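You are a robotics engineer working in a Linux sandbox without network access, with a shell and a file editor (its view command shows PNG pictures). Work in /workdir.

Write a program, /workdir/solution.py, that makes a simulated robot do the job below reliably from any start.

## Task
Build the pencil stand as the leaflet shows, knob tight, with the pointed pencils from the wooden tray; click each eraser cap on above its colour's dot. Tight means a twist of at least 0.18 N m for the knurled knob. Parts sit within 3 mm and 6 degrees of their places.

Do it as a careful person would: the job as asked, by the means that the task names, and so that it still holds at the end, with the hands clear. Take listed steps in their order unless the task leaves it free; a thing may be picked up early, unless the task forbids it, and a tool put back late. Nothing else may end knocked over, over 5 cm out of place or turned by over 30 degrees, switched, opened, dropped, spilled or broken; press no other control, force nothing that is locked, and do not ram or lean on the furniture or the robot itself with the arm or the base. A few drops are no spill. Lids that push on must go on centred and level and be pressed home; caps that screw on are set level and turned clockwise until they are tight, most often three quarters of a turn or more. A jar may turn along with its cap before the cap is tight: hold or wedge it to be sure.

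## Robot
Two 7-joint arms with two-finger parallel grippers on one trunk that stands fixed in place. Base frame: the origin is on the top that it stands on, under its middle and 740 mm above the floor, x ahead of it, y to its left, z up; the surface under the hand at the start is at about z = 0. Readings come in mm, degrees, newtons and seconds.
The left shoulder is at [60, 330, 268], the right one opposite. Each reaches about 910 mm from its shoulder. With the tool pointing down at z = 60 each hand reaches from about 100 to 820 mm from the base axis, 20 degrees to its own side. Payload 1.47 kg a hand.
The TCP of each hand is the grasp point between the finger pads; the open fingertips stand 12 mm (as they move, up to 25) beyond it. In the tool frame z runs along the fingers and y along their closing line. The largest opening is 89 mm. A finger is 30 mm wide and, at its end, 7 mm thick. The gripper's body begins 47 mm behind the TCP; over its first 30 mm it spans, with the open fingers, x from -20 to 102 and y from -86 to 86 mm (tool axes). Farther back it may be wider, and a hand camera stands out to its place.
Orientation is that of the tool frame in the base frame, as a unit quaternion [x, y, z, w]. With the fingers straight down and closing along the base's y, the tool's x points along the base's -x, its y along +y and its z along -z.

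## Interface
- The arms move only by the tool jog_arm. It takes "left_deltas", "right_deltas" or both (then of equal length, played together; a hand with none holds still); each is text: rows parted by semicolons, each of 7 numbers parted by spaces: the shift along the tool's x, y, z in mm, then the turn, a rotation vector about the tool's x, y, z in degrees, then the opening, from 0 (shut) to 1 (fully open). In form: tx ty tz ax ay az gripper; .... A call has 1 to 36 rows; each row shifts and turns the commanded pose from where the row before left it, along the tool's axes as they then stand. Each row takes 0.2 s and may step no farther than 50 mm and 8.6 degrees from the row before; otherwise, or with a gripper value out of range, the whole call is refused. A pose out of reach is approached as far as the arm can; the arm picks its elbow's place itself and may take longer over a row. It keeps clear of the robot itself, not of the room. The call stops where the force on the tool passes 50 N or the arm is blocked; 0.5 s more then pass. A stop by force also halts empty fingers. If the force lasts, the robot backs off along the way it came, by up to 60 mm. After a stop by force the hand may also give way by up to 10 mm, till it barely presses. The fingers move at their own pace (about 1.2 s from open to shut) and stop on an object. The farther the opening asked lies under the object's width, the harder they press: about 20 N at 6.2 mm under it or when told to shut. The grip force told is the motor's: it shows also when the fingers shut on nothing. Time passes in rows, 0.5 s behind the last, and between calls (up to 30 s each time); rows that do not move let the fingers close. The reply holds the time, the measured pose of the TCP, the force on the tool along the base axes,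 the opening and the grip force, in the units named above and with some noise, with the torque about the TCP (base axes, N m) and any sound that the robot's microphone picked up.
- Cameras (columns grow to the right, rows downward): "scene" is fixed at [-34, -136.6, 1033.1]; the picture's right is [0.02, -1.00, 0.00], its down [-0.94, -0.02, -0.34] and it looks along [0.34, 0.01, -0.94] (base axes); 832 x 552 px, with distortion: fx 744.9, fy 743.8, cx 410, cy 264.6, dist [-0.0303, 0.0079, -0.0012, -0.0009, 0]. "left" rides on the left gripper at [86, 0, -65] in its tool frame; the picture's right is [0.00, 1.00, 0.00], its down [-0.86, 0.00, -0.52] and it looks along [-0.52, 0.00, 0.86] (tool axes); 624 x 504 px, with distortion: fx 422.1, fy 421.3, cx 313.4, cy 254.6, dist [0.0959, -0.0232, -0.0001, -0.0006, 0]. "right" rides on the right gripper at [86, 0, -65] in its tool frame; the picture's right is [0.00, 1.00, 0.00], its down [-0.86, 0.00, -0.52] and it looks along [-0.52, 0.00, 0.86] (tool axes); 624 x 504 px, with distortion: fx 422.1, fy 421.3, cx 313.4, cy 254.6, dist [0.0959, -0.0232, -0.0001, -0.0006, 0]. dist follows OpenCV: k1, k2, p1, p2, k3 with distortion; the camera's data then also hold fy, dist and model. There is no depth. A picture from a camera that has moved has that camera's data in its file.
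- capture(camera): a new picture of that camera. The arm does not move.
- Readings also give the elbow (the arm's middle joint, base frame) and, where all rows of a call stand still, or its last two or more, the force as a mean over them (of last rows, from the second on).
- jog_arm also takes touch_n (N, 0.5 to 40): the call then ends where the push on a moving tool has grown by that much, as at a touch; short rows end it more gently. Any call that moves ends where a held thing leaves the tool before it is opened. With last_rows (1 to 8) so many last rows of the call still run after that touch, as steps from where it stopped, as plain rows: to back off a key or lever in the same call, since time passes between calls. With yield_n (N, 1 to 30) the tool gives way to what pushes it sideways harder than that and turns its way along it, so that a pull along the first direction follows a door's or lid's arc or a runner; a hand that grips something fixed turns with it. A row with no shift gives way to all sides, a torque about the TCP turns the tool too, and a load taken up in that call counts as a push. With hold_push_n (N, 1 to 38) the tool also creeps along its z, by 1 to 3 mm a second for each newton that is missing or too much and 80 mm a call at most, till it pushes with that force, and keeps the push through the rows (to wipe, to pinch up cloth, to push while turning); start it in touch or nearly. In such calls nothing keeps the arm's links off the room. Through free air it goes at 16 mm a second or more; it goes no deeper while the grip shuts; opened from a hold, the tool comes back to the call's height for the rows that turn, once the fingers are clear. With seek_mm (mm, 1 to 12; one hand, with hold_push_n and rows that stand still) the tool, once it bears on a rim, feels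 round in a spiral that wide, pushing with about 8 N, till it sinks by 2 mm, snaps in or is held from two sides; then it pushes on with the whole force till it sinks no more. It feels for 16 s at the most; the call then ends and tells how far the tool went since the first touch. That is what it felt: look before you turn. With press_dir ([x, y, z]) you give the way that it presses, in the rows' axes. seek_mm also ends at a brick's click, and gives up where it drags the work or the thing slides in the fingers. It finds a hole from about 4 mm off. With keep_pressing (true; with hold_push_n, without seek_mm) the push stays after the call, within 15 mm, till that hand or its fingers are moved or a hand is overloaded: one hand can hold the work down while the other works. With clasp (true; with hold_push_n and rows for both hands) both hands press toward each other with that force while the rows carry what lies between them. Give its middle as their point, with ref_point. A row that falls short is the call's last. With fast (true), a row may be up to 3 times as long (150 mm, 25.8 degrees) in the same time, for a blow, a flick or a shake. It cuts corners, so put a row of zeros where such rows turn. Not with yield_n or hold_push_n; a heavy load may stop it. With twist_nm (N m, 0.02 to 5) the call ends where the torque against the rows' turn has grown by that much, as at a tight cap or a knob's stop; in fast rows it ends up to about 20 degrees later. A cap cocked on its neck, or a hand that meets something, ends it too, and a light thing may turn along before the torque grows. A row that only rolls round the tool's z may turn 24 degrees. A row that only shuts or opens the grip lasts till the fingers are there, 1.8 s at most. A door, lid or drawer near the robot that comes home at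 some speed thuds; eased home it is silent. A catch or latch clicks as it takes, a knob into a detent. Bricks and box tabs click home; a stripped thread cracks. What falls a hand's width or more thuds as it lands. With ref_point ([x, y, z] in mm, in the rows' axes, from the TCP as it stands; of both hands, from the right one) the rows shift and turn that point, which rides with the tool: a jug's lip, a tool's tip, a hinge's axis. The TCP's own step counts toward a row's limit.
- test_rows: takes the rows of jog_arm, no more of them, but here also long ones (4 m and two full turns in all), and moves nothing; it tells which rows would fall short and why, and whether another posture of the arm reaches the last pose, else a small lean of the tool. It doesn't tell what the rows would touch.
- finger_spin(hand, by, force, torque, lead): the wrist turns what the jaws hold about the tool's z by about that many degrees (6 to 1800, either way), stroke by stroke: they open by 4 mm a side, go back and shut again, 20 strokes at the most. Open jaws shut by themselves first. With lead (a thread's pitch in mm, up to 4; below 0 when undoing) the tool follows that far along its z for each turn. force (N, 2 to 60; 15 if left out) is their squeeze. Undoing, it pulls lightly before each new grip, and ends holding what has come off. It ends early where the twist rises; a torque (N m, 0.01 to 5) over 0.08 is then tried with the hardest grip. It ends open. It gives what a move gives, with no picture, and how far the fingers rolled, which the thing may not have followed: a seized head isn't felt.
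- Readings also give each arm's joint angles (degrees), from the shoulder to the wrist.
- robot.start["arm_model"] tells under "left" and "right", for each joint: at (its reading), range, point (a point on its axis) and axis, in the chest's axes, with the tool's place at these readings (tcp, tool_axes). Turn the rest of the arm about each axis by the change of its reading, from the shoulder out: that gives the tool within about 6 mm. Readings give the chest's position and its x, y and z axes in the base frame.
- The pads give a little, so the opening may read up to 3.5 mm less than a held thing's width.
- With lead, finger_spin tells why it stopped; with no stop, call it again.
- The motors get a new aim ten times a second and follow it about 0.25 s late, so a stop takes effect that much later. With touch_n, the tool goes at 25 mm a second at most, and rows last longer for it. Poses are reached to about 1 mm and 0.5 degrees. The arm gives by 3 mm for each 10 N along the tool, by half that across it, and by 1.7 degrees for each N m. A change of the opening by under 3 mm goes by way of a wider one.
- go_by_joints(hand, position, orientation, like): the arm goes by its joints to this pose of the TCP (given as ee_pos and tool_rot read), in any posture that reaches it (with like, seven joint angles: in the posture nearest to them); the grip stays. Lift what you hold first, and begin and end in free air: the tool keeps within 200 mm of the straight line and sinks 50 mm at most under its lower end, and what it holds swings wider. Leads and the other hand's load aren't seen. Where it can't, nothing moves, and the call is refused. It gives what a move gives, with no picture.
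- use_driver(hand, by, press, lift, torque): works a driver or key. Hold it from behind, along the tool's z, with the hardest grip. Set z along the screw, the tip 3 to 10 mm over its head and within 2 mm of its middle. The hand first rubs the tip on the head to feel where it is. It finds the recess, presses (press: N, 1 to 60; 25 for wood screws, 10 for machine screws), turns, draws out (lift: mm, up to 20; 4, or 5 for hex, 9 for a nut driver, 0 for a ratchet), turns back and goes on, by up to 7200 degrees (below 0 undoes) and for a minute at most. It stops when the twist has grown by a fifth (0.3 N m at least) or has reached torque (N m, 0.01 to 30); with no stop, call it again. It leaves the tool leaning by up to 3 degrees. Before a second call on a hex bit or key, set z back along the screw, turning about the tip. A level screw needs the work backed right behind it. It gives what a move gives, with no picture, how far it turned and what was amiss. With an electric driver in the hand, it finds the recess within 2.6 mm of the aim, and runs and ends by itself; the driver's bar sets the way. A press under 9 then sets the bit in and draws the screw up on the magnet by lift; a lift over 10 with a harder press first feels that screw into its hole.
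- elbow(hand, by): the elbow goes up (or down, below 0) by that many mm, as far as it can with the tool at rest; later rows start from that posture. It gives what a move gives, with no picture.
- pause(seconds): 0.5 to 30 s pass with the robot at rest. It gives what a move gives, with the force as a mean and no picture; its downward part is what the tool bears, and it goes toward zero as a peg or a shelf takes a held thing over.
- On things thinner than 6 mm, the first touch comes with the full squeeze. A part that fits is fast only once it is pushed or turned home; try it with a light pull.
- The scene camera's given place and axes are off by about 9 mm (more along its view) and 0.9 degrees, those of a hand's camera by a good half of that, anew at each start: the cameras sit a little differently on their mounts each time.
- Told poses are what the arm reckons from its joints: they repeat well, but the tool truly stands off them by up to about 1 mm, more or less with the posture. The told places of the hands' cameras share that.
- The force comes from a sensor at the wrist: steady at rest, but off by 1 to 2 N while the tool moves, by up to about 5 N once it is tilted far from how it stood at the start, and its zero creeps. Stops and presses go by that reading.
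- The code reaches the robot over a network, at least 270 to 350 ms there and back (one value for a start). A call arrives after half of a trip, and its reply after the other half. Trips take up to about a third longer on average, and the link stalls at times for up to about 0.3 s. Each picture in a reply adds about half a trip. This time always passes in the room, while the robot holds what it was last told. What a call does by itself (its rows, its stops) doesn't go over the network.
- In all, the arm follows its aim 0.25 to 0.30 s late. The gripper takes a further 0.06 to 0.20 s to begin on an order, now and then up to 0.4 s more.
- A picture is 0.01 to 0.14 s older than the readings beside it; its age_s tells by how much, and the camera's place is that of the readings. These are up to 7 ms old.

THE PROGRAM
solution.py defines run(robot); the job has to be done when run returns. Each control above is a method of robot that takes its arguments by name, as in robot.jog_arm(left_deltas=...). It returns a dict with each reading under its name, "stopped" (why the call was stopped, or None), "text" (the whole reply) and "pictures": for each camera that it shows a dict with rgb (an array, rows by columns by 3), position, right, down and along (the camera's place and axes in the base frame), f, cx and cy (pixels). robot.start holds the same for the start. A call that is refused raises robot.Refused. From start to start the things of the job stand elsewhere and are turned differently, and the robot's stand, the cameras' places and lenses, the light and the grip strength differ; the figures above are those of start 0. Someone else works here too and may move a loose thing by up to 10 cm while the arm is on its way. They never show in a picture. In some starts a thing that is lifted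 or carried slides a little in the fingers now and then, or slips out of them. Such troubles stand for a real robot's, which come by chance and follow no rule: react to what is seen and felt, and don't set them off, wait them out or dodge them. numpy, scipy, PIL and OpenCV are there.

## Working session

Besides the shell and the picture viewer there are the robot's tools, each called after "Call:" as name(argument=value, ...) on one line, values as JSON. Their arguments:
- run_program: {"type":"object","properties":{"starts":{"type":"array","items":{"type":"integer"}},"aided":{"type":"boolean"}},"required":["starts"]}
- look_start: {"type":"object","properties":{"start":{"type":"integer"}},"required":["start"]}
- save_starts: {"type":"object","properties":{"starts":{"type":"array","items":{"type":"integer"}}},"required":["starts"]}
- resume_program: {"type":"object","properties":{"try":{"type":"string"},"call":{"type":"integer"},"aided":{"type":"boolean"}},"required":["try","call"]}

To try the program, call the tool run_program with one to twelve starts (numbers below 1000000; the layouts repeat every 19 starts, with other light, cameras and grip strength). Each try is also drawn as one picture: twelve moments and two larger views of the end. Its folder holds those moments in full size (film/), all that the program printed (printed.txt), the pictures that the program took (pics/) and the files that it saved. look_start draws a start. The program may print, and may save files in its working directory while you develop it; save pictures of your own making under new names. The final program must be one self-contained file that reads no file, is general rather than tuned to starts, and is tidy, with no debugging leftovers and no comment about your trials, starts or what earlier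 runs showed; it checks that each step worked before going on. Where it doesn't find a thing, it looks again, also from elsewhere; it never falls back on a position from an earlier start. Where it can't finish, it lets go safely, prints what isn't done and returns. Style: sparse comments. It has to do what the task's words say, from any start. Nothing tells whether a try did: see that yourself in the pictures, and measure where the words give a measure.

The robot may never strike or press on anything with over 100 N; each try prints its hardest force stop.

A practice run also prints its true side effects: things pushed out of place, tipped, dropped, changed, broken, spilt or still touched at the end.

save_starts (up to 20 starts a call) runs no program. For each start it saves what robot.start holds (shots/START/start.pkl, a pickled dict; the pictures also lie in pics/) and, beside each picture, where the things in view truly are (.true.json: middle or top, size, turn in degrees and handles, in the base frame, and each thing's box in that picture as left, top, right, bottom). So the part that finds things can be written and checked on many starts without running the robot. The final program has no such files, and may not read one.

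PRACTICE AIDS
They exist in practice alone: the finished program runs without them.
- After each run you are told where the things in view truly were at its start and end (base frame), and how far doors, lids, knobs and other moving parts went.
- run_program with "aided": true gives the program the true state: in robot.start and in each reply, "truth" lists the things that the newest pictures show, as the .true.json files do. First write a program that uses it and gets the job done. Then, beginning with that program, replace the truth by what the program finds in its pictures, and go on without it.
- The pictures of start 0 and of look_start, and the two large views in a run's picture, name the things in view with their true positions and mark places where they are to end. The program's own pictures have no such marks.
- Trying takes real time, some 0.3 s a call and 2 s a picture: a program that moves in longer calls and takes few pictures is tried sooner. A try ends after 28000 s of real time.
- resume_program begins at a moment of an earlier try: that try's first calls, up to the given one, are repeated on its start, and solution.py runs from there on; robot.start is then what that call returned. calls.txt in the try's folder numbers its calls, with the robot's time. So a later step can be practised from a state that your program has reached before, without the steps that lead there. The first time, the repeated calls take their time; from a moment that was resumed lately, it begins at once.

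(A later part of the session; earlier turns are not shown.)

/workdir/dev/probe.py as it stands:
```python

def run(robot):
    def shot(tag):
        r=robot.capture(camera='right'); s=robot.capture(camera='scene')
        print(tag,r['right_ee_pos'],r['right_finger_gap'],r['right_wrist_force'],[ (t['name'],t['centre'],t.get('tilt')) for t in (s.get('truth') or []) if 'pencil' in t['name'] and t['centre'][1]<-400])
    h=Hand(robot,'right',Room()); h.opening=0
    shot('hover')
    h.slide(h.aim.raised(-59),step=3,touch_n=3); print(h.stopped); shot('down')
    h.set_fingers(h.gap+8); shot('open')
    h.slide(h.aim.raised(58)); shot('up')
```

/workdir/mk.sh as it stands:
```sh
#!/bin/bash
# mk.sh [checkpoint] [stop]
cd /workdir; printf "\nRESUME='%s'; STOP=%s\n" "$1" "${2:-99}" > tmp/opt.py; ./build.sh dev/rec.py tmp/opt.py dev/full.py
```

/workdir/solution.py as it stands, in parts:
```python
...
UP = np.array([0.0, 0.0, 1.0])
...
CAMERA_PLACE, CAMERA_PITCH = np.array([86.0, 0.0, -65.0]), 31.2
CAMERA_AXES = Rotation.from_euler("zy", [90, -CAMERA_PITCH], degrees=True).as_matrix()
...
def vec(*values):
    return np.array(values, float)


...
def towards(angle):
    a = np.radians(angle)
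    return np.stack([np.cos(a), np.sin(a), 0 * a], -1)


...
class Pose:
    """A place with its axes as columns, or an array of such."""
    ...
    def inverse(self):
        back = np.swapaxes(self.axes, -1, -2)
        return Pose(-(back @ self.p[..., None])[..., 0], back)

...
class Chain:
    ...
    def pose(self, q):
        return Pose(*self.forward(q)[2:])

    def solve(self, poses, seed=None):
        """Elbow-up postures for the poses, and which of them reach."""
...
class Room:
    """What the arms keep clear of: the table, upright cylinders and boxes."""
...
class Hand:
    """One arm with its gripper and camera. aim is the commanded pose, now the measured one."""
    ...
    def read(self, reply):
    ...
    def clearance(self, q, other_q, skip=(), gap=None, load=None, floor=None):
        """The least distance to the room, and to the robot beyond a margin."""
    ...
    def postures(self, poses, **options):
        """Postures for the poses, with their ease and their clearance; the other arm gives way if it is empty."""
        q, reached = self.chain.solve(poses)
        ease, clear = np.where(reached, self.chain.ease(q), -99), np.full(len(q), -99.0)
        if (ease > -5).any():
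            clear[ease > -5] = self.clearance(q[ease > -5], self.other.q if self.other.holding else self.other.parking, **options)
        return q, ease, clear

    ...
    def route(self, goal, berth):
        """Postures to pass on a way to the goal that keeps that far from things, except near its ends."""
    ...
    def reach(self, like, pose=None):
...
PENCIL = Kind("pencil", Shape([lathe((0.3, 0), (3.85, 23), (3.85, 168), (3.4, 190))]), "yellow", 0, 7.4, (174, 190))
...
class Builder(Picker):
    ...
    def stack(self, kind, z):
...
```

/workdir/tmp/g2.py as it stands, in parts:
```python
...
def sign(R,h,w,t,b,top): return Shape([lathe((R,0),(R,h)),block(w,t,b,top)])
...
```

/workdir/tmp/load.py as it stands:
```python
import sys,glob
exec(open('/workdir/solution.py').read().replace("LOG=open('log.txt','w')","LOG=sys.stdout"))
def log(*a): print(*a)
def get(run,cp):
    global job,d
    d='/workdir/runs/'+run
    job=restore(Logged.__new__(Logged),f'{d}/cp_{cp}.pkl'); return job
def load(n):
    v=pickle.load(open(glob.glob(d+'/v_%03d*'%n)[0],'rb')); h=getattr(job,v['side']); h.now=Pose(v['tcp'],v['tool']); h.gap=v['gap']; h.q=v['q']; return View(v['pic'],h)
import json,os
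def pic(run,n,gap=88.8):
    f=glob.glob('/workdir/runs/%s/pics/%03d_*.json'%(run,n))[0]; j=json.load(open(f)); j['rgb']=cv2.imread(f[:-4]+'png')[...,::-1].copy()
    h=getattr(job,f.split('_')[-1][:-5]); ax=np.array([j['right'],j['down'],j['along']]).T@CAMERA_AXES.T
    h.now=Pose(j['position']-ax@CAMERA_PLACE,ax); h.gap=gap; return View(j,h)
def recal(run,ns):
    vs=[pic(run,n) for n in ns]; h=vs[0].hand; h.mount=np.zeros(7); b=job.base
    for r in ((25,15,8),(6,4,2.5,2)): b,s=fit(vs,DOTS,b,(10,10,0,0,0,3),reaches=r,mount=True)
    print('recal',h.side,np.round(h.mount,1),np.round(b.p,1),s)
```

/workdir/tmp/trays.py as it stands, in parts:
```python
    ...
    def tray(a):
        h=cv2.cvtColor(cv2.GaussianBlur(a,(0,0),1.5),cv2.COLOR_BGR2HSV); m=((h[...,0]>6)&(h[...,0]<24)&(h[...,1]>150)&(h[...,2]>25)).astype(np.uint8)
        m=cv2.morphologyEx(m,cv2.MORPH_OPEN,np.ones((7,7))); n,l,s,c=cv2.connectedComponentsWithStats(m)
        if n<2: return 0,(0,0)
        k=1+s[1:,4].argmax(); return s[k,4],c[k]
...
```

View /workdir/tmp/a.png

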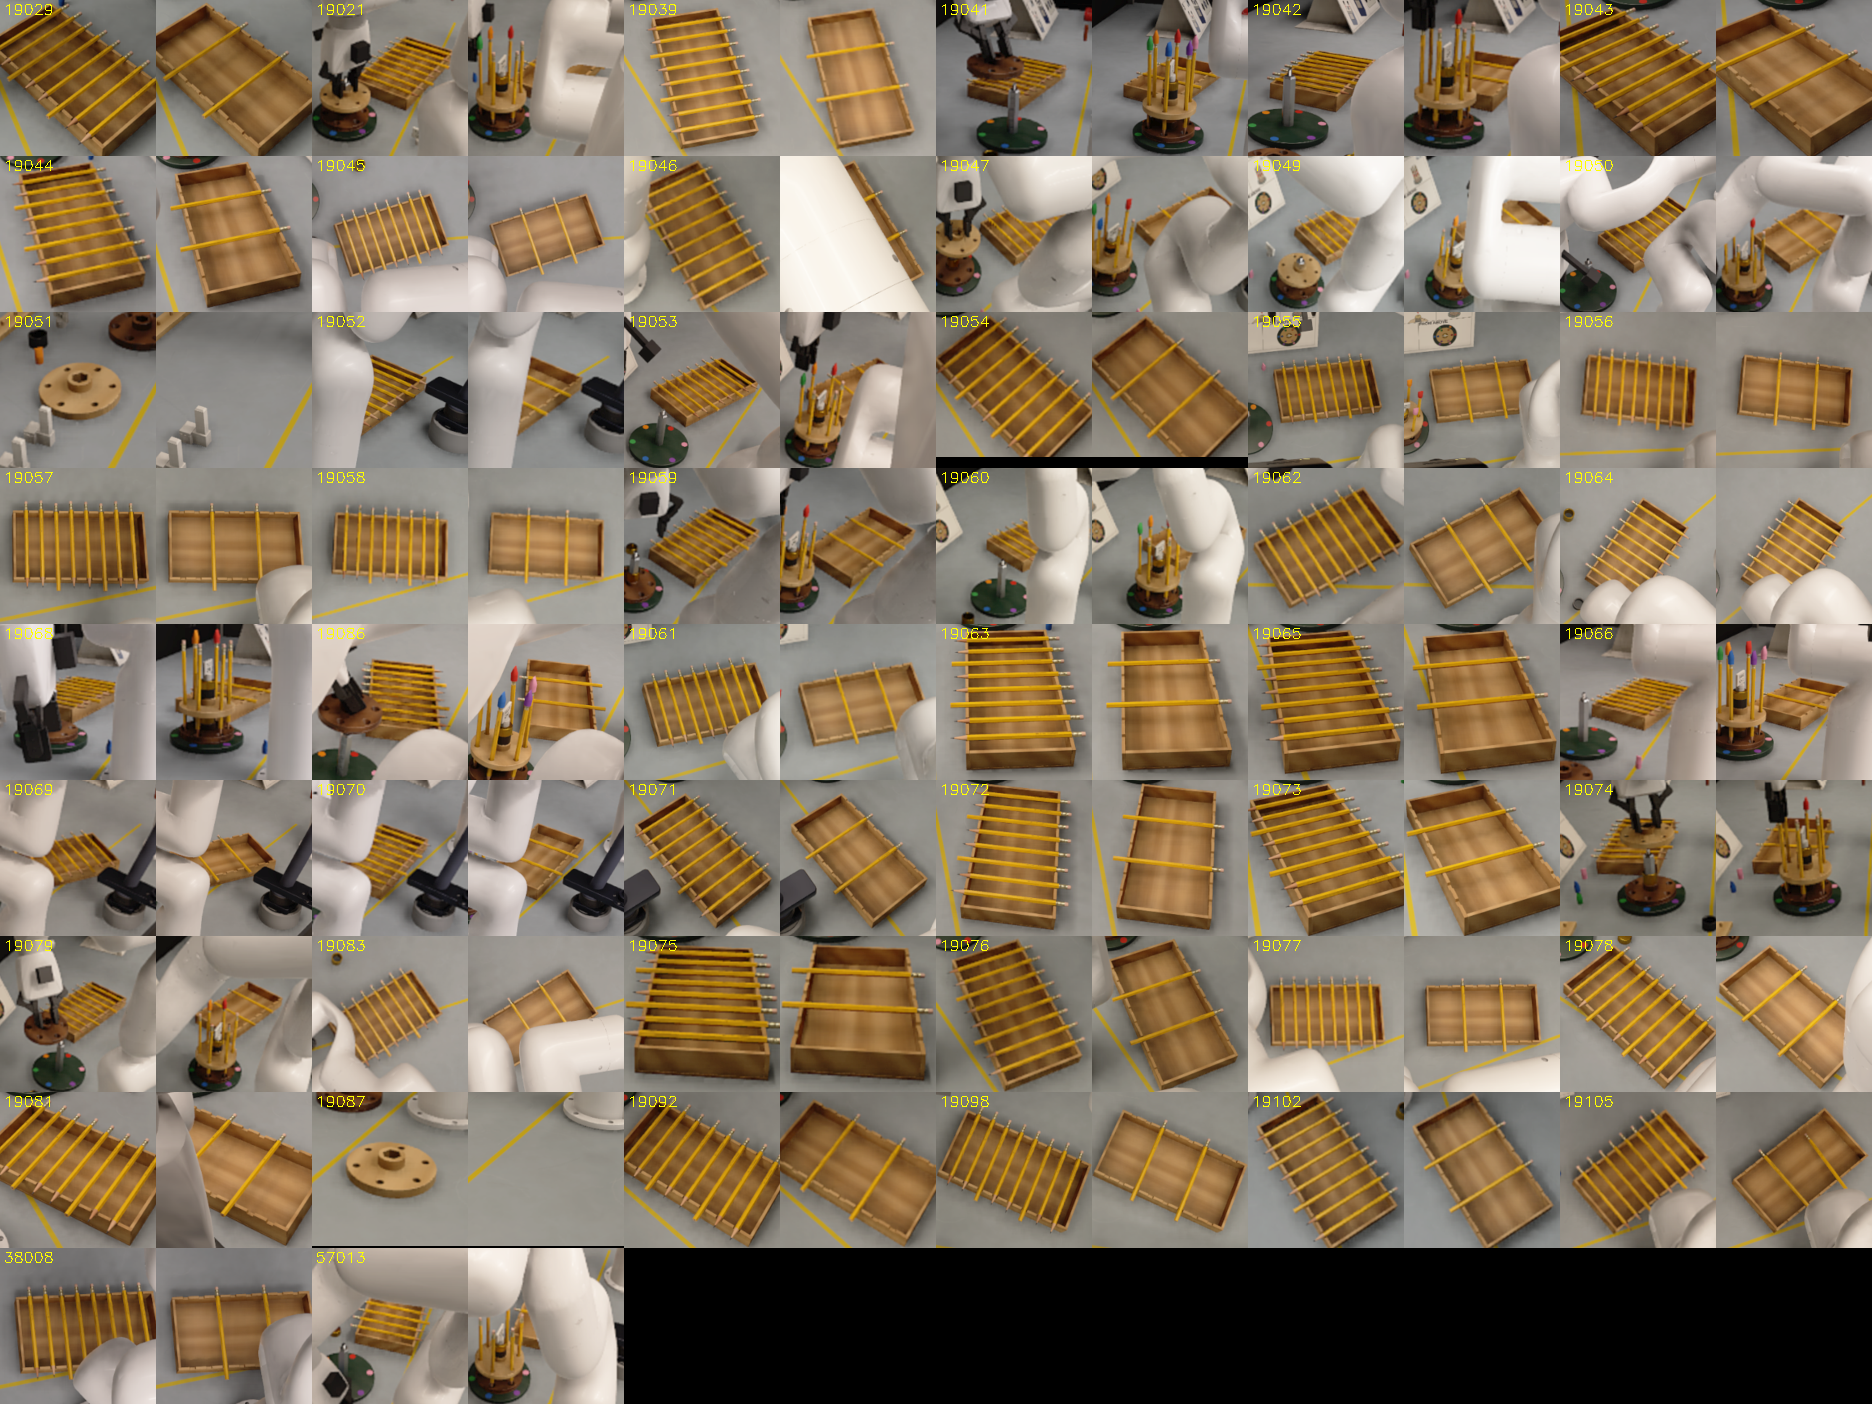

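```bash
cd /workdir && ./mk.sh "" 99 && ls -d runs/05[06]_start* | python3 -c "
import sys
for l in sys.stdin:
    l=l.strip()
    if int(l.split('start')[1])%19==10: print(l)"; cat > tmp/t2.py <<'EOF'
exec(open('/workdir/tmp/load.py').read())
import glob
run=[r.split('/')[-1] for r in sorted(glob.glob('/workdir/runs/0[45]*_start*')) if int(r.split('start')[1])%19==10 and os.path.exists(r+'/cp_12.pkl')][-1]
print(run); get(run,12); h=job.right
a=pic('062_start19105',494,7).tool; b=pic('062_start19105',498,7).tool
print('hover',a.p,a.axes[:,2],'stand',b.p,b.axes[:,2])
way=towards(19.); mid=vec(331,-475,35+58); pen=Pose(mid-95*way,np.stack([UP,np.cross(way,UP),way],1))
h.holding=PENCIL; h.held=a.inverse()*pen; h.gap=7
print('tip at stand',(b*h.held).p,(b*h.held).tilt)
(qa,),_,_=h.postures(a); (qb,),_,_=h.postures(b); print(qa,qb)
job.left.q=job.left.parking
for q0,q1 in ((qa,qb),(qb,qa)):
    h.q=q0; st=h.route(q1,18); print('route',np.round(st))
    prev=q0
    for s in st:
        w=np.linspace(prev,s,15); c=h.clearance(w,job.left.q,load=h.load()); P=h.chain.pose(w)
        for k in range(15): print(np.round(P.p[k]),'tip',np.round((P[k]*h.held).p),round(c[k]))
        prev=s
EOF
OMP_NUM_THREADS=1 python3 tmp/t2.py; cp final_v4.py solution.py
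```

```text
runs/050_start19029
054_start19067
hover [ 420.37 -442.94  102.16] [-0.  0. -1.] stand [ 329.38 -155.34  296.03] [-0.49  0.87  0.  ]
tip at stand [ 325.96 -146.02  106.12] 0.0
[-17.38  -5.35   0.   145.91  -0.02  39.66 143.75] [ -9.89   3.34   0.   134.03  58.73 115.59  35.39]
route [[-16. -11.   0. 131.  28.  74.  96.]
 [-10.   3.   0. 134.  59. 116.  35.]]
[ 420. -443.  102.] tip [ 241. -506.   93.] 36
[ 421. -439.  109.] tip [ 244. -507.   99.] 42
[ 422. -434.  115.] tip [ 247. -508.  105.] 48
[ 423. -428.  122.] tip [ 251. -509.  110.] 55
[ 424. -422.  130.] tip [ 256. -509.  114.] 62
[ 425. -415.  138.] tip [ 260. -508.  119.] 69
[ 426. -408.  146.] tip [ 266. -507.  123.] 76
[ 428. -400.  154.] tip [ 272. -505.  126.] 80
[ 429. -392.  164.] tip [ 278. -502.  130.] 83
[ 430. -383.  173.] tip [ 285. -499.  133.] 87
[ 432. -374.  183.] tip [ 293. -494.  136.] 90
[ 433. -364.  194.] tip [ 301. -489.  139.] 93
[ 434. -355.  205.] tip [ 310. -484.  142.] 96
[ 435. -345.  217.] tip [ 319. -477.  145.] 99
[ 436. -334.  230.] tip [ 329. -469.  148.] 103
[ 436. -334.  230.] tip [ 329. -469.  148.] 103
[ 426. -317.  226.] tip [ 329. -454.  136.] 91
[ 417. -301.  223.] tip [ 329. -438.  125.] 80
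[ 407. -284.  222.] tip [ 328. -419.  114.] 69
[ 398. -268.  223.] tip [ 328. -399.  104.] 60
[ 389. -253.  225.] tip [ 327. -378.   96.] 51
[ 380. -238.  229.] tip [ 327. -355.   89.] 45
[ 371. -225.  234.] tip [ 326. -331.   83.] 39
[ 364. -212.  240.] tip [ 325. -306.   79.] 36
[ 356. -200.  247.] tip [ 325. -280.   78.] 34
[ 350. -188.  256.] tip [ 324. -253.   79.] 35
[ 343. -179.  265.] tip [ 324. -226.   82.] 38
[ 338. -170.  275.] tip [ 324. -199.   87.] 42
[ 333. -162.  285.] tip [ 325. -172.   95.] 21
[ 329. -155.  296.] tip [ 326. -146.  106.] 23
route [[-10.  -2.   0. 137.  56. 114.  54.]
 [-17.  -5.   0. 146.  -0.  40. 144.]]
[ 329. -155.  296.] tip [ 326. -146.  106.] 23
[ 328. -156.  296.] tip [ 322. -149.  106.] 23
[ 327. -156.  296.] tip [ 317. -153.  106.] 23
[ 326. -156.  296.] tip [ 313. -156.  106.] 23
[ 324. -156.  296.] tip [ 309. -159.  106.] 24
[ 323. -157.  296.] tip [ 304. -162.  106.] 26
[ 322. -157.  296.] tip [ 300. -166.  107.] 28
[ 321. -157.  295.] tip [ 296. -169.  107.] 30
[ 319. -158.  295.] tip [ 292. -172.  108.] 33
[ 318. -158.  295.] tip [ 287. -176.  108.] 37
[ 317. -158.  295.] tip [ 283. -179.  109.] 40
[ 316. -159.  295.] tip [ 279. -182.  110.] 44
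[ 314. -159.  295.] tip [ 275. -185.  111.] 49
[ 313. -159.  295.] tip [ 271. -189.  112.] 53
[ 312. -159.  294.] tip [ 266. -192.  113.] 57
[ 312. -159.  294.] tip [ 266. -192.  113.] 57
[ 314. -171.  266.] tip [ 255. -231.   95.] 51
[ 317. -186.  238.] tip [ 245. -270.   83.] 39
[ 320. -204.  212.] tip [ 236. -307.   77.] 32
[ 324. -223.  189.] tip [ 229. -341.   74.] 29
[ 329. -245.  168.] tip [ 222. -372.   75.] 30
[ 335. -268.  149.] tip [ 218. -400.   78.] 32
[ 341. -292.  133.] tip [ 215. -424.   82.] 36
[ 349. -316.  120.] tip [ 213. -444.   87.] 41
[ 359. -340.  110.] tip [ 213. -461.   91.] 41
[ 369. -364.  103.] tip [ 215. -475.   94.] 35
[ 380. -386.   99.] tip [ 218. -486.   96.] 30
[ 393. -407.   98.] tip [ 224. -495.   97.] 29
[ 406. -426.   99.] tip [ 231. -501.   96.] 31
[ 420. -443.  102.] tip [ 241. -506.   93.] 36
```

```bash
cd /workdir && python3 - <<'EOF'
import json,numpy as np
exec(open('final_v4.py').read())
j=json.load(open('runs/063_start19105/pics/513_right.json'))
ax=np.array([j['right'],j['down'],j['along']]).T@CAMERA_AXES.T; ax=Rotation.from_matrix(ax).as_matrix(); p=j['position']-ax@CAMERA_PLACE
open('dev/probe.py','w').write(f'''

def run(robot):
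    h=Hand(robot,'right',Room()); h.opening=0
    def shot(tag):
        s=robot.capture(camera='scene')
        print(tag,np.round(h.now.p),h.q,[(t['centre'],t.get('tilt')) for t in (s.get('truth') or []) if 'pencil' in t['name'] and (t['centre'][1]<-150 or t['centre'][2]>120)])
    shot('before')
    pose=Pose({p.tolist()},np.array({ax.tolist()}))
    (q,),_=h.chain.solve(pose)
    *stages,last=np.linspace(h.q,q,COUNT+1)[1:]
    for s in stages: h.reach(s)
    h.reach(last,pose); shot('after'); robot.capture(camera='right')
''')
EOF
(cat final_v4.py; echo "COUNT=1"; cat dev/probe.py) > solution.py; python3 -m py_compile solution.py
```

```text
(no output)
```

Call:
resume_program(try="062_start19105", call=461, aided=true)

```text
start 19105: the program ran to its end; ended at 1034 s after 4 calls; force stops 0; side effects: ps pencil4 is still touched; picture: runs/064_start19105/film.png
truly, at the start (base frame, mm): socket disc middle [290.0, 61.0, 14.0], turned -89.0 degrees; brass spacer middle [482.0, -96.0, 13.0], turned 153.0 degrees; guide disc middle [110.0, 144.0, 13.0], turned -82.0 degrees; top collar middle [564.0, 222.0, 10.0], turned 84.0 degrees; pointed pencil middle [266.0, -294.0, 35.0], turned -161.0 degrees; pointed pencil middle [279.0, -324.0, 35.0], turned 19.0 degrees; pointed pencil middle [299.0, -384.0, 35.0], turned -161.0 degrees; pointed pencil middle [308.0, -415.0, 35.0], turned -161.0 degrees; pointed pencil middle [331.0, -475.0, 34.0], turned 19.0 degrees; pointed pencil middle [338.0, -506.0, 35.0], turned -161.0 degrees; knurled knob middle [355.0, 170.0, 13.0], turned 102.0 degrees; small sign middle [560.0, 328.0, 20.0], turned 102.0 degrees; eraser cap middle [429.0, -158.0, 13.0], turned 116.0 degrees; eraser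 cap middle [285.0, 156.0, 13.0], turned -168.0 degrees; eraser cap middle [546.0, 146.0, 13.0], turned -75.0 degrees; eraser cap middle [360.0, -221.0, 13.0], turned 170.0 degrees
truly, at the end (base frame, mm): socket disc middle [320.0, -95.0, 28.0], turned -90.0 degrees; brass spacer middle [320.0, -95.0, 55.0], turned 153.0 degrees; guide disc middle [320.0, -95.0, 81.0], turned -30.0 degrees; top collar middle [320.0, -95.0, 104.0], turned 39.0 degrees; pointed pencil middle [320.0, -50.0, 113.0], turned -76.0 degrees; pointed pencil middle [282.0, -72.0, 113.0], turned -61.0 degrees; pointed pencil middle [356.0, -72.0, 113.0], turned 165.0 degrees; pointed pencil middle [360.0, -116.0, 113.0], turned 133.0 degrees; pointed pencil middle [332.0, -474.0, 99.0], turned -151.0 degrees; pointed pencil middle [336.0, -506.0, 35.0], turned -71.0 degrees; knurled knob middle [320.0, -95.0, 126.0], turned 47.0 degrees; small sign middle [320.0, -95.0, 150.0], turned 90.0 degrees; eraser cap middle [429.0, -158.0, 13.0], turned 116.0 degrees; eraser cap middle [285.0, 156.0, 13.0], turned -168.0 degrees; eraser cap middle [546.0, 146.0, 13.0], turned -75.0 degrees; eraser cap middle [360.0, -221.0, 13.0], turned 170.0 degrees
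before [ 371. -189.  302.] [ -6.3   2.1  -5.8 124.3  51.9 111.6  54.1] [([361.0, -217.0, 212.0], 23), ([338.0, -505.0, 35.0], 90)]
after [ 420. -443.  102.] [-19.4  -5.6   1.9 146.4   0.2  38.8 143.3] [([332.0, -474.0, 99.0], 94), ([336.0, -506.0, 35.0], 90)]
```

```bash
cd /workdir && (cat final_v4.py; echo "COUNT=2"; cat dev/probe.py) > solution.py
```

```text
(no output)
```

Call:
resume_program(try="062_start19105", call=461, aided=true)

```text
start 19105: the program ran to its end; ended at 1035 s after 5 calls; force stops 0; side effects: ps pencil4 is still touched; picture: runs/065_start19105/film.png
truly, at the start (base frame, mm): socket disc middle [290.0, 61.0, 14.0], turned -89.0 degrees; brass spacer middle [482.0, -96.0, 13.0], turned 153.0 degrees; guide disc middle [110.0, 144.0, 13.0], turned -82.0 degrees; top collar middle [564.0, 222.0, 10.0], turned 84.0 degrees; pointed pencil middle [266.0, -294.0, 35.0], turned -161.0 degrees; pointed pencil middle [279.0, -324.0, 35.0], turned 19.0 degrees; pointed pencil middle [299.0, -384.0, 35.0], turned -161.0 degrees; pointed pencil middle [308.0, -415.0, 35.0], turned -161.0 degrees; pointed pencil middle [331.0, -475.0, 34.0], turned 19.0 degrees; pointed pencil middle [338.0, -506.0, 35.0], turned -161.0 degrees; knurled knob middle [355.0, 170.0, 13.0], turned 102.0 degrees; small sign middle [560.0, 328.0, 20.0], turned 102.0 degrees; eraser cap middle [429.0, -158.0, 13.0], turned 116.0 degrees; eraser cap middle [285.0, 156.0, 13.0], turned -168.0 degrees; eraser cap middle [546.0, 146.0, 13.0], turned -75.0 degrees; eraser cap middle [360.0, -221.0, 13.0], turned 170.0 degrees
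truly, at the end (base frame, mm): socket disc middle [320.0, -95.0, 28.0], turned -90.0 degrees; guide disc middle [320.0, -95.0, 81.0], turned -30.0 degrees; top collar middle [320.0, -95.0, 104.0], turned 39.0 degrees; pointed pencil middle [320.0, -50.0, 113.0], turned -76.0 degrees; pointed pencil middle [282.0, -72.0, 113.0], turned -61.0 degrees; pointed pencil middle [356.0, -72.0, 113.0], turned 165.0 degrees; pointed pencil middle [360.0, -116.0, 113.0], turned 133.0 degrees; pointed pencil middle [331.0, -474.0, 99.0], turned -150.0 degrees; pointed pencil middle [338.0, -505.0, 35.0], turned 109.0 degrees; knurled knob middle [320.0, -95.0, 126.0], turned 47.0 degrees; small sign middle [320.0, -95.0, 150.0], turned 90.0 degrees; eraser cap middle [429.0, -158.0, 13.0], turned 116.0 degrees; eraser cap middle [285.0, 156.0, 13.0], turned -168.0 degrees; eraser cap middle [546.0, 146.0, 13.0], turned -75.0 degrees; eraser cap middle [360.0, -221.0, 13.0], turned 170.0 degrees; eraser cap middle [386.0, 17.0, 13.0], turned -15.0 degrees
before [ 371. -189.  302.] [ -6.3   2.1  -5.8 124.3  51.9 111.6  54.1] [([361.0, -217.0, 212.0], 23), ([338.0, -505.0, 35.0], 90)]
after [ 420. -444.  102.] [-15.1  -5.6  -2.4 146.4  -0.4  38.9 143.8] [([331.0, -474.0, 99.0], 95), ([338.0, -505.0, 35.0], 90)]
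```

```bash
cd /workdir && cp final_v4.py solution.py && md5sum solution.py
```

```text
57a79866e45f23a53af405a6308ec3b3  solution.py
```

```bash
cd /workdir && python3 - <<'EOF'
import glob,cv2,numpy as np
ims=[]
for r in ('064','065'):
    fs=sorted(glob.glob(f'runs/{r}_start19105/pics/*.png'))
    row=[cv2.resize(cv2.imread(f)[90:300,440:720],(560,420)) for f in fs if 'scene' in f]+[cv2.resize(cv2.imread(f),(520,420)) for f in fs if 'right' in f]
    ims.append(np.hstack(row))
cv2.imwrite('tmp/a.png',(255*(np.vstack(ims)/255.)**0.75).astype(np.uint8))
EOF
```

```text
(no output)
```

View /workdir/tmp/a.png

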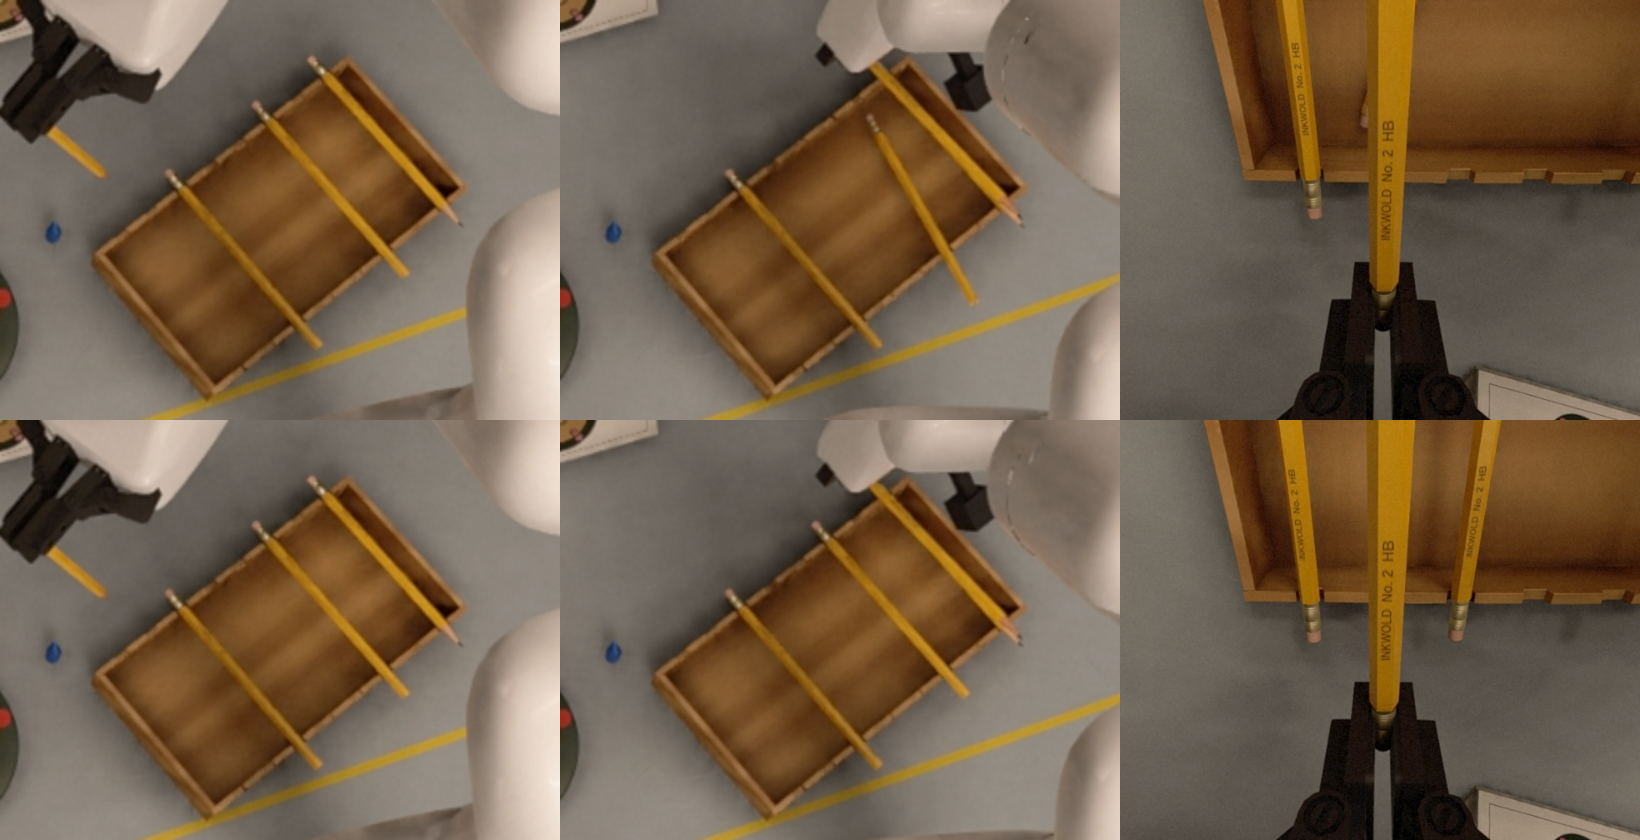

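```bash
cd /workdir && ./mk.sh "" 99 && cat > tmp/t2.py <<'EOF'
exec(open('/workdir/tmp/load.py').read())
get('054_start19067',12); h=job.right
a=pic('062_start19105',494,7).tool
way=towards(19.); mid=vec(331,-475,35+58); pen=Pose(mid-95*way,np.stack([UP,np.cross(way,UP),way],1))
h.holding=PENCIL; h.held=a.inverse()*pen; h.gap=7
job.left.q=job.left.parking
q0=vec(-6.3,2.1,-5.8,124.3,51.9,111.6,54.1); q1=vec(-19.4,-5.6,1.9,146.4,0.2,38.8,143.3)
print('tray',job.tray.p,job.tray.yaw)
def show(tag,w):
    print(tag); c=h.clearance(w,job.left.q,load=h.load()); P=h.chain.pose(w)
    for k in range(len(w)): print(np.round(P.p[k]),'finger',np.round(P[k](vec(0,0,24))),'tip',np.round((P[k]*h.held).p),round(c[k]))
show('even',np.linspace(q0,q1,13))
t=np.linspace(0,90,13)[:,None]; show('same speed',q0+np.sign(q1-q0)*np.minimum(t,abs(q1-q0)))
EOF
OMP_NUM_THREADS=1 python3 tmp/t2.py; cp final_v4.py solution.py; python3 - <<'EOF'
# durations of joint moves against their size, from a dev run's record
import pickle,numpy as np
f=open('/workdir/runs/056_start19045/rec.pkl','rb'); last=pickle.load(f); rows=[]
while True:
    try: n,r=pickle.load(f)
    except EOFError: break
    if isinstance(r,str) or 'time_s' not in r or 'left_joint angles' not in r: continue
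    if n=='go_by_joints':
        d=max((np.subtract(r[s+'_joint angles'],last[s+'_joint angles']) for s in('left','right')),key=lambda d:abs(d).max())
        rows.append([r['time_s']-last['time_s'],*d]); txt=r['text']
    last=r
np.set_printoptions(precision=1,suppress=True,linewidth=150)
rows=np.array(rows); print(rows[::6]); print([l for l in txt.split('\n') if not l.startswith(('left_','right_','chest'))])
EOF
```

```text
tray [ 301.86 -400.04    0.  ] 19.12510310135116
even
[ 371. -189.  301.] finger [ 360. -169.  295.] tip [ 351. -242.  120.] 76
[ 373. -204.  269.] finger [ 362. -185.  261.] tip [ 334. -285.  102.] 58
[ 375. -223.  239.] finger [ 365. -204.  228.] tip [ 317. -327.   91.] 47
[ 376. -243.  211.] finger [ 367. -226.  198.] tip [ 300. -364.   86.] 41
[ 378. -266.  186.] finger [ 369. -250.  171.] tip [ 285. -398.   85.] 40
[ 380. -291.  164.] finger [ 372. -276.  147.] tip [ 271. -427.   87.] 42
[ 383. -316.  146.] finger [ 376. -303.  126.] tip [ 260. -450.   91.] 45
[ 386. -341.  130.] finger [ 380. -330.  110.] tip [ 251. -469.   95.] 49
[ 391. -365.  119.] finger [ 386. -357.   97.] tip [ 244. -484.   99.] 49
[ 397. -388.  110.] finger [ 393. -383.   87.] tip [ 239. -494.  100.] 42
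[ 404. -410.  105.] finger [ 401. -406.   81.] tip [ 237. -502.   99.] 36
[ 412. -428.  102.] finger [ 410. -427.   78.] tip [ 238. -506.   96.] 34
[ 420. -444.  102.] finger [ 421. -444.   78.] tip [ 242. -508.   91.] 35
same speed
[ 371. -189.  301.] finger [ 360. -169.  295.] tip [ 351. -242.  120.] 76
[ 340. -206.  267.] finger [ 330. -187.  257.] tip [ 308. -298.  104.] 60
[ 314. -251.  204.] finger [ 304. -232.  192.] tip [ 242. -366.   71.] 27
[ 273. -271.  151.] finger [ 261. -255.  137.] tip [ 180. -406.   53.] 8
[ 280. -309.  125.] finger [ 268. -296.  108.] tip [ 185. -460.   60.] 14
[ 292. -347.  106.] finger [ 281. -338.   87.] tip [ 195. -507.   71.] 25
[ 310. -385.   95.] finger [ 301. -379.   74.] tip [ 210. -546.   86.] 27
[ 334. -417.   90.] finger [ 327. -414.   68.] tip [ 229. -574.   99.] 21
[ 367. -427.   91.] finger [ 362. -425.   67.] tip [ 241. -570.   98.] 22
[ 398. -437.   96.] finger [ 397. -436.   72.] tip [ 255. -562.   95.] 28
[ 420. -444.  102.] finger [ 421. -444.   78.] tip [ 263. -550.   91.] 35
[ 420. -444.  102.] finger [ 421. -444.   78.] tip [ 250. -528.   91.] 35
[ 420. -444.  102.] finger [ 421. -444.   78.] tip [ 242. -508.   91.] 35
[[  3.9  -6.4   1.1  -4.   -8.6  -0.9   7.2 -90.2]
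 [  3.1  58.8  -9.5   4.2  20.3   0.7 -20.3  -0.9]
 [  3.9 -18.4   2.2   1.1   3.8   1.5  17.9  67. ]
 [  3.1   4.2 -39.1   2.   22.4   5.4  -5.3 -70.8]
 [  2.4  62.7  11.9  -3.5 -10.5  -1.3  -2.  -51.5]
 [  3.3  -2.9 -16.7   0.2  39.6  11.5 -24.8  68.4]
 [ 32.5  44.5   0.7   0.9   9.3   9.4   1.1  -2.6]
 [  2.2 -22.   -4.5  12.9   8.6  12.6 -10.1  56.9]
 [  2.8  44.3   1.8   2.2  12.1   4.8 -13.4  25.7]
 [  3.  -57.4 -20.2  -1.6  23.1  -0.4  -1.9   2.2]
 [  2.5  45.   40.3   1.7 -34.8 -11.  -20.1 -51.8]
 [  2.5   2.2  13.5   0.6 -21.3  -8.5  17.1 -64.7]
 [  3.1   9.1   4.3   0.8   2.   -6.1  -8.7  98.7]
 [  2.7 -39.8 -39.7   3.9  36.2   4.3 -28.4 -73.1]
 [  3.8   6.8   1.6   1.    4.7  -2.3 -11.7  94. ]
 [  1.9 -24.5 -18.2   0.1  -0.7  -1.3 -11.    2.2]
 [  2.6 -19.5  13.7  -4.2 -17.6 -30.6 -22.5 -16.9]
 [  1.7  -3.4  -5.1   0.1  -1.3  -1.3   6.8   0.1]
 [  1.5   0.9  -1.2   0.   -3.4   0.9   2.8   3.6]
 [  1.8   6.8  14.2  -0.1  14.1  -7.6 -31.7 -16.8]
 [  1.5   0.5   7.7   0.9   7.9   2.4 -15.5  -2.2]
 [  2.7  17.6   1.6   1.1  18.   13.4 -27.5  78.7]
 [  1.9  13.8  14.3  -0.2 -12.3  -5.1  -4.6  16. ]
 [  1.9   4.1  40.    0.1  -6.1 -11.9 -26.6 -31.5]]
['time_s: 1291.8']
```

```bash
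cd /workdir && md5sum solution.py final_v4.py && ls && wc -l solution.py src/*.py && cat final.sh
```

```text
57a79866e45f23a53af405a6308ec3b3  solution.py
57a79866e45f23a53af405a6308ec3b3  final_v4.py
__pycache__
build.sh
dev
ends.py
final.sh
final_v1.py
final_v2.py
final_v3.py
final_v4.py
lg.sh
mk.sh
pics
runs
shots
sm.py
solution.py
src
st.sh
start0
tmp
  1925 solution.py
   109 src/a_head.py
   149 src/b_arm.py
   197 src/c_hand.py
   281 src/d_view.py
   227 src/e_parts.py
   360 src/g_cell.py
   325 src/h_grip.py
   295 src/j_job.py
  3868 total
#!/bin/bash
cd /workdir
cat src/[a-z]_*.py | grep -vE '^\s*(note|truth)\(' > solution.py
python3 -m py_compile solution.py && ! grep -nE '\b(note|truth)\b' solution.py; wc -l solution.py; md5sum solution.py
```

```bash
cd /workdir && cat src/c_hand.py
```

```text
# ---------------------------------------------------------------- moving

class Hand:
    """One arm with its gripper and camera. aim is the commanded pose, now the measured one."""

    def __init__(self, robot, side, room):
        self.robot, self.side, self.room = robot, side, room
        self.chain = Chain(robot.start, side)
        self.other = self.parking = self.base = None
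        self.holding = self.held = self.grip_gap = self.lay = None
        self.parked = self.snapped = False
        self.opening = FULL_GAP
        self.mount, self.setbacks, self.trail, self.random = np.zeros(7), [], [], np.random.default_rng(0)
        self.read(robot.start)
        self.aim = self.now

    def read(self, reply):
        self.now = Pose(reply[self.side + "_ee_pos"], Rotation.from_quat(reply[self.side + "_tool_rot"]).as_matrix())
        self.q = np.array(reply[self.side + "_joint angles"], float)
        self.gap = reply[self.side + "_finger_gap"]
        self.stopped = reply.get("stopped") or ""
        self.snapped |= "snap" in reply.get("text", "")
        if self.holding and (self.gap < self.grip_gap - min(4, self.grip_gap / 2) or "left the tool" in self.stopped):
            self.aim = self.now
            raise Dropped(f"the {self.holding.name} slipped out")
        return reply

    def load(self):
        if self.holding is None:
            return None
        spheres = self.holding.spheres()
        return np.c_[self.held(spheres[:, :3]), spheres[:, 3]]

    def clearance(self, q, other_q, skip=(), gap=None, load=None, floor=None):
        """The least distance to the room, and to the robot beyond a margin."""
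        links, tool = self.chain.bodies(q, self.gap if gap is None else gap, load)
        other = np.concatenate([*self.other.chain.bodies(other_q, FULL_GAP), self.other.chain.column()], 1)
        other = other[:, other[0, :, 3] > 15]
        return np.minimum.reduce([
            self.room.distance(tool, [*skip, self.side], floor),
            self.room.distance(links[:, 2:], [self.side]) - 10,
            sphere_gap(tool, links[:, :5]) - 4,
            sphere_gap(np.concatenate([tool, links[:, 7:]], 1), self.chain.column()) - 4,
            sphere_gap(np.concatenate([tool, links], 1), other) - 58])

    def postures(self, poses, **options):
        """Postures for the poses, with their ease and their clearance; the other arm gives way if it is empty."""
        q, reached = self.chain.solve(poses)
        ease, clear = np.where(reached, self.chain.ease(q), -99), np.full(len(q), -99.0)
        if (ease > -5).any():
            clear[ease > -5] = self.clearance(q[ease > -5], self.other.q if self.other.holding else self.other.parking, **options)
        return q, ease, clear

    def dislike(self, poses):
        """A cost for each pose that is near to those at which the hand has failed."""
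        cost = np.zeros(poses.axes.shape[:-2])
        for setback in self.setbacks:
            alike = (poses.axes * setback.axes).sum((-1, -2)) > 2.75
            cost += (np.linalg.norm(poses.p - setback.p, axis=-1) < 75) * (12 + 60 * alike)
        return cost

    def detours(self, ends):
        """Postures above the two ends, those passed lately, and others scattered between them."""
        poses = self.chain.pose(np.repeat(ends, 60, 0))
        rises = self.random.uniform(15, 280, (120, 1))
        shifts = rises * (UP + self.random.normal(0, 0.4, (120, 3)) * (np.arange(120) % 3 > 0)[:, None])
        above, reached = self.chain.solve(Pose(poses.p + shifts, poses.axes), np.repeat(ends, 60, 0))
        known = np.vstack([above[reached], self.parking, *self.trail[-16:]])
        mixed = np.vstack([ends, known])[self.random.integers(len(known) + 2, size=(2, 240))]
        share, scatter = self.random.random((2, 240, 1))
        between = mixed[0] * share + mixed[1] * (1 - share) + scatter * self.random.normal(0, (25, 25, 0, 25, 20, 30, 40), (240, 7))
        q = np.vstack([known, between])
        return q[self.chain.ease(q) > -5]

    def route(self, goal, berth):
        """Postures to pass on a way to the goal that keeps that far from things, except near its ends."""
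        def margins(q):
            away = np.linalg.norm(self.chain.pose(q).p[:, None] - places, axis=2) + np.abs(q[:, None] - ends).max(2)
            return self.clearance(q, self.other.q, load=load) - np.minimum((away / 4 + spare).min(1) - 3, berth)

        @lru_cache(None)
        def passable(a, b):
            way = np.linspace(nodes[a], nodes[b], 3 + int(np.abs(nodes[b] - nodes[a]).max() / 2))
            return margins(way[1::5]).min() >= 0 and margins(way).min() >= 0

        nodes = ends = np.array([self.q, goal])
        load = self.load()
        places, spare = self.chain.pose(ends).p, self.clearance(ends, self.other.q, load=load)
        if passable(0, 1):
            return [goal]
        nodes = self.detours(ends)
        nodes = np.vstack([ends, nodes[margins(nodes) > 0]])
        lengths = np.linalg.norm((nodes[:, None] - nodes) * vec(1.5, 1.5, 1, 1, 0.7, 0.7, 0.4), axis=2) + 20
        doubt = np.zeros(len(nodes))
        for failures in range(250):
            # As ways fail, short hops are preferred more and more.
            costs = lengths ** (1 + min(failures / 40, 1.5)) * (1 + doubt)
            before, way = dijkstra(costs, indices=1, return_predecessors=True)[1], [0]
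            while way[-1] > 1 or len(way) == 1:
                way.append(before[way[-1]])
            if way[-1] < 0:
                break
            blocked = next(([a, b] for a, b in zip(way, way[1:]) if not passable(a, b)), None)
            if not blocked:
                for middle in way[1:-1]:
                    k = way.index(middle)
                    if passable(way[k - 1], way[k + 1]):
                        way.remove(middle)
                return list(nodes[way[1:]])
            lengths[blocked, blocked[::-1]] = np.inf
            doubt[blocked] += 0.1
        return None

    def go(self, pose, q=None):
        """Moves by the joints on a clear way; if it is stopped, it tries a wider one."""
        if q is None:
            (q,), (ease,), _ = self.postures(pose)
            if ease < -4:
                raise Blocked(f"the {self.side} arm can't reach {np.round(pose.p)}")
        self.parked = False
        for berths in ((18, 10, 4, -4), (55, 35)):
            stops = next(filter(None, (self.route(q, berth) for berth in berths)), None)
            if stops and all(self.swing(stop, pose if stop is stops[-1] else None) for stop in stops):
                return
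        self.setbacks.append(pose)
        raise Blocked(f"the {self.side} arm finds no way to {np.round(pose.p)}")

    def swing(self, q, pose=None):
        """A long move strays from the even way, so it goes in stages, the shorter the nearer it comes to things."""
        clear = self.clearance(np.linspace(self.q, q, 20), self.other.q, load=self.load()).min()
        longest = np.minimum((60, 80, 80, 80, 80, 80, 360), 55 + 1.5 * max(clear, 0))
        count = int((np.abs(q - self.q) / longest).max()) + 1
        *stages, last = np.linspace(self.q, q, count + 1)[1:]
        return all(self.reach(like) for like in stages) and self.reach(last, pose)

    def reach(self, like, pose=None):
        pose = pose or self.chain.pose(like)[0]
        try:
            self.read(self.robot.go_by_joints(hand=self.side, position=pose.p.tolist(), like=like.tolist(),
                                              orientation=Rotation.from_matrix(pose.axes).as_quat().tolist()))
            arrived = not self.stopped and np.linalg.norm(self.now.p - pose.p) < 8
        except self.robot.Refused:
            way = self.chain.pose(np.linspace(self.q, like, 2 + int(np.abs(like - self.q).max() / 15)))
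            arrived = all(self.slide(stop) for stop in [*way[1:-1], pose])
        self.aim = pose if arrived else self.now
        self.trail.append(self.q)
        return arrived

    def jog(self, rows, **options):
        text = "; ".join(" ".join(f"{v:.4f}" for v in [*row, self.opening / FULL_GAP]) for row in rows)
        return self.read(self.robot.jog_arm(**{self.side + "_deltas": text}, **options))

    def slide(self, pose, step=25.0, **options):
        """Moves straight; tells whether it got there without a stop."""
        shift, turn = pose.p - self.aim.p, rotvec_of(self.aim.axes.T @ pose.axes)
        count = int(np.ceil(max(np.linalg.norm(shift) / step, np.linalg.norm(turn) / 8, 1)))
        for first in range(0, count, 36):
            rows = []
            for _ in range(min(36, count - first)):
                rows.append([*(self.aim.axes.T @ shift / count), *(turn / count)])
                self.aim = Pose(self.aim.p + shift / count, self.aim.axes @ turned(turn / count))
            if self.jog(rows, **options)["stopped"] or np.linalg.norm(self.now.p - self.aim.p) > 8:
                self.aim = self.now
                return False
        return True

    def circle(self, radius):
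        """Swings out by the radius and spirals back in."""
        spiral = np.r_[0, radius / 2, np.linspace(radius, 0.5, 34), 0][:, None] * towards(np.arange(37) * 40)
        shifts = np.diff(spiral, axis=0) @ self.aim.axes
        if self.jog(np.c_[shifts, 0 * shifts])["stopped"]:
            self.aim = self.now

    def press(self, force, seconds=1.2):
        """Pushes straight down with that force."""
        self.jog([np.zeros(6)] * round(seconds * 5), hold_push_n=force, press_dir=(-self.aim.axes[2]).tolist())
        self.aim = self.now

    def part(self):
        return self.now * self.held

    def set_fingers(self, opening):
        if abs(opening - self.opening) > 0.5:
            self.opening = float(np.clip(opening, 0, FULL_GAP))
            self.jog([np.zeros(6)] * 2)

    def look(self):
        self.read(self.robot.pause(seconds=0.5))
        return View(self.robot.capture(camera=self.side)["pictures"][self.side], self)


def viewpoints(target, distance, heading, pitch):
    """Tool poses from which the camera looks at the target, pitched that far from straight down."""
    axes = tool_axes(heading, CAMERA_PITCH - np.asarray(pitch, float))
    return Pose(target - (axes @ CAMERA_AXES[:, 2]) * np.asarray(distance, float)[..., None] - axes @ CAMERA_PLACE, axes)
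```

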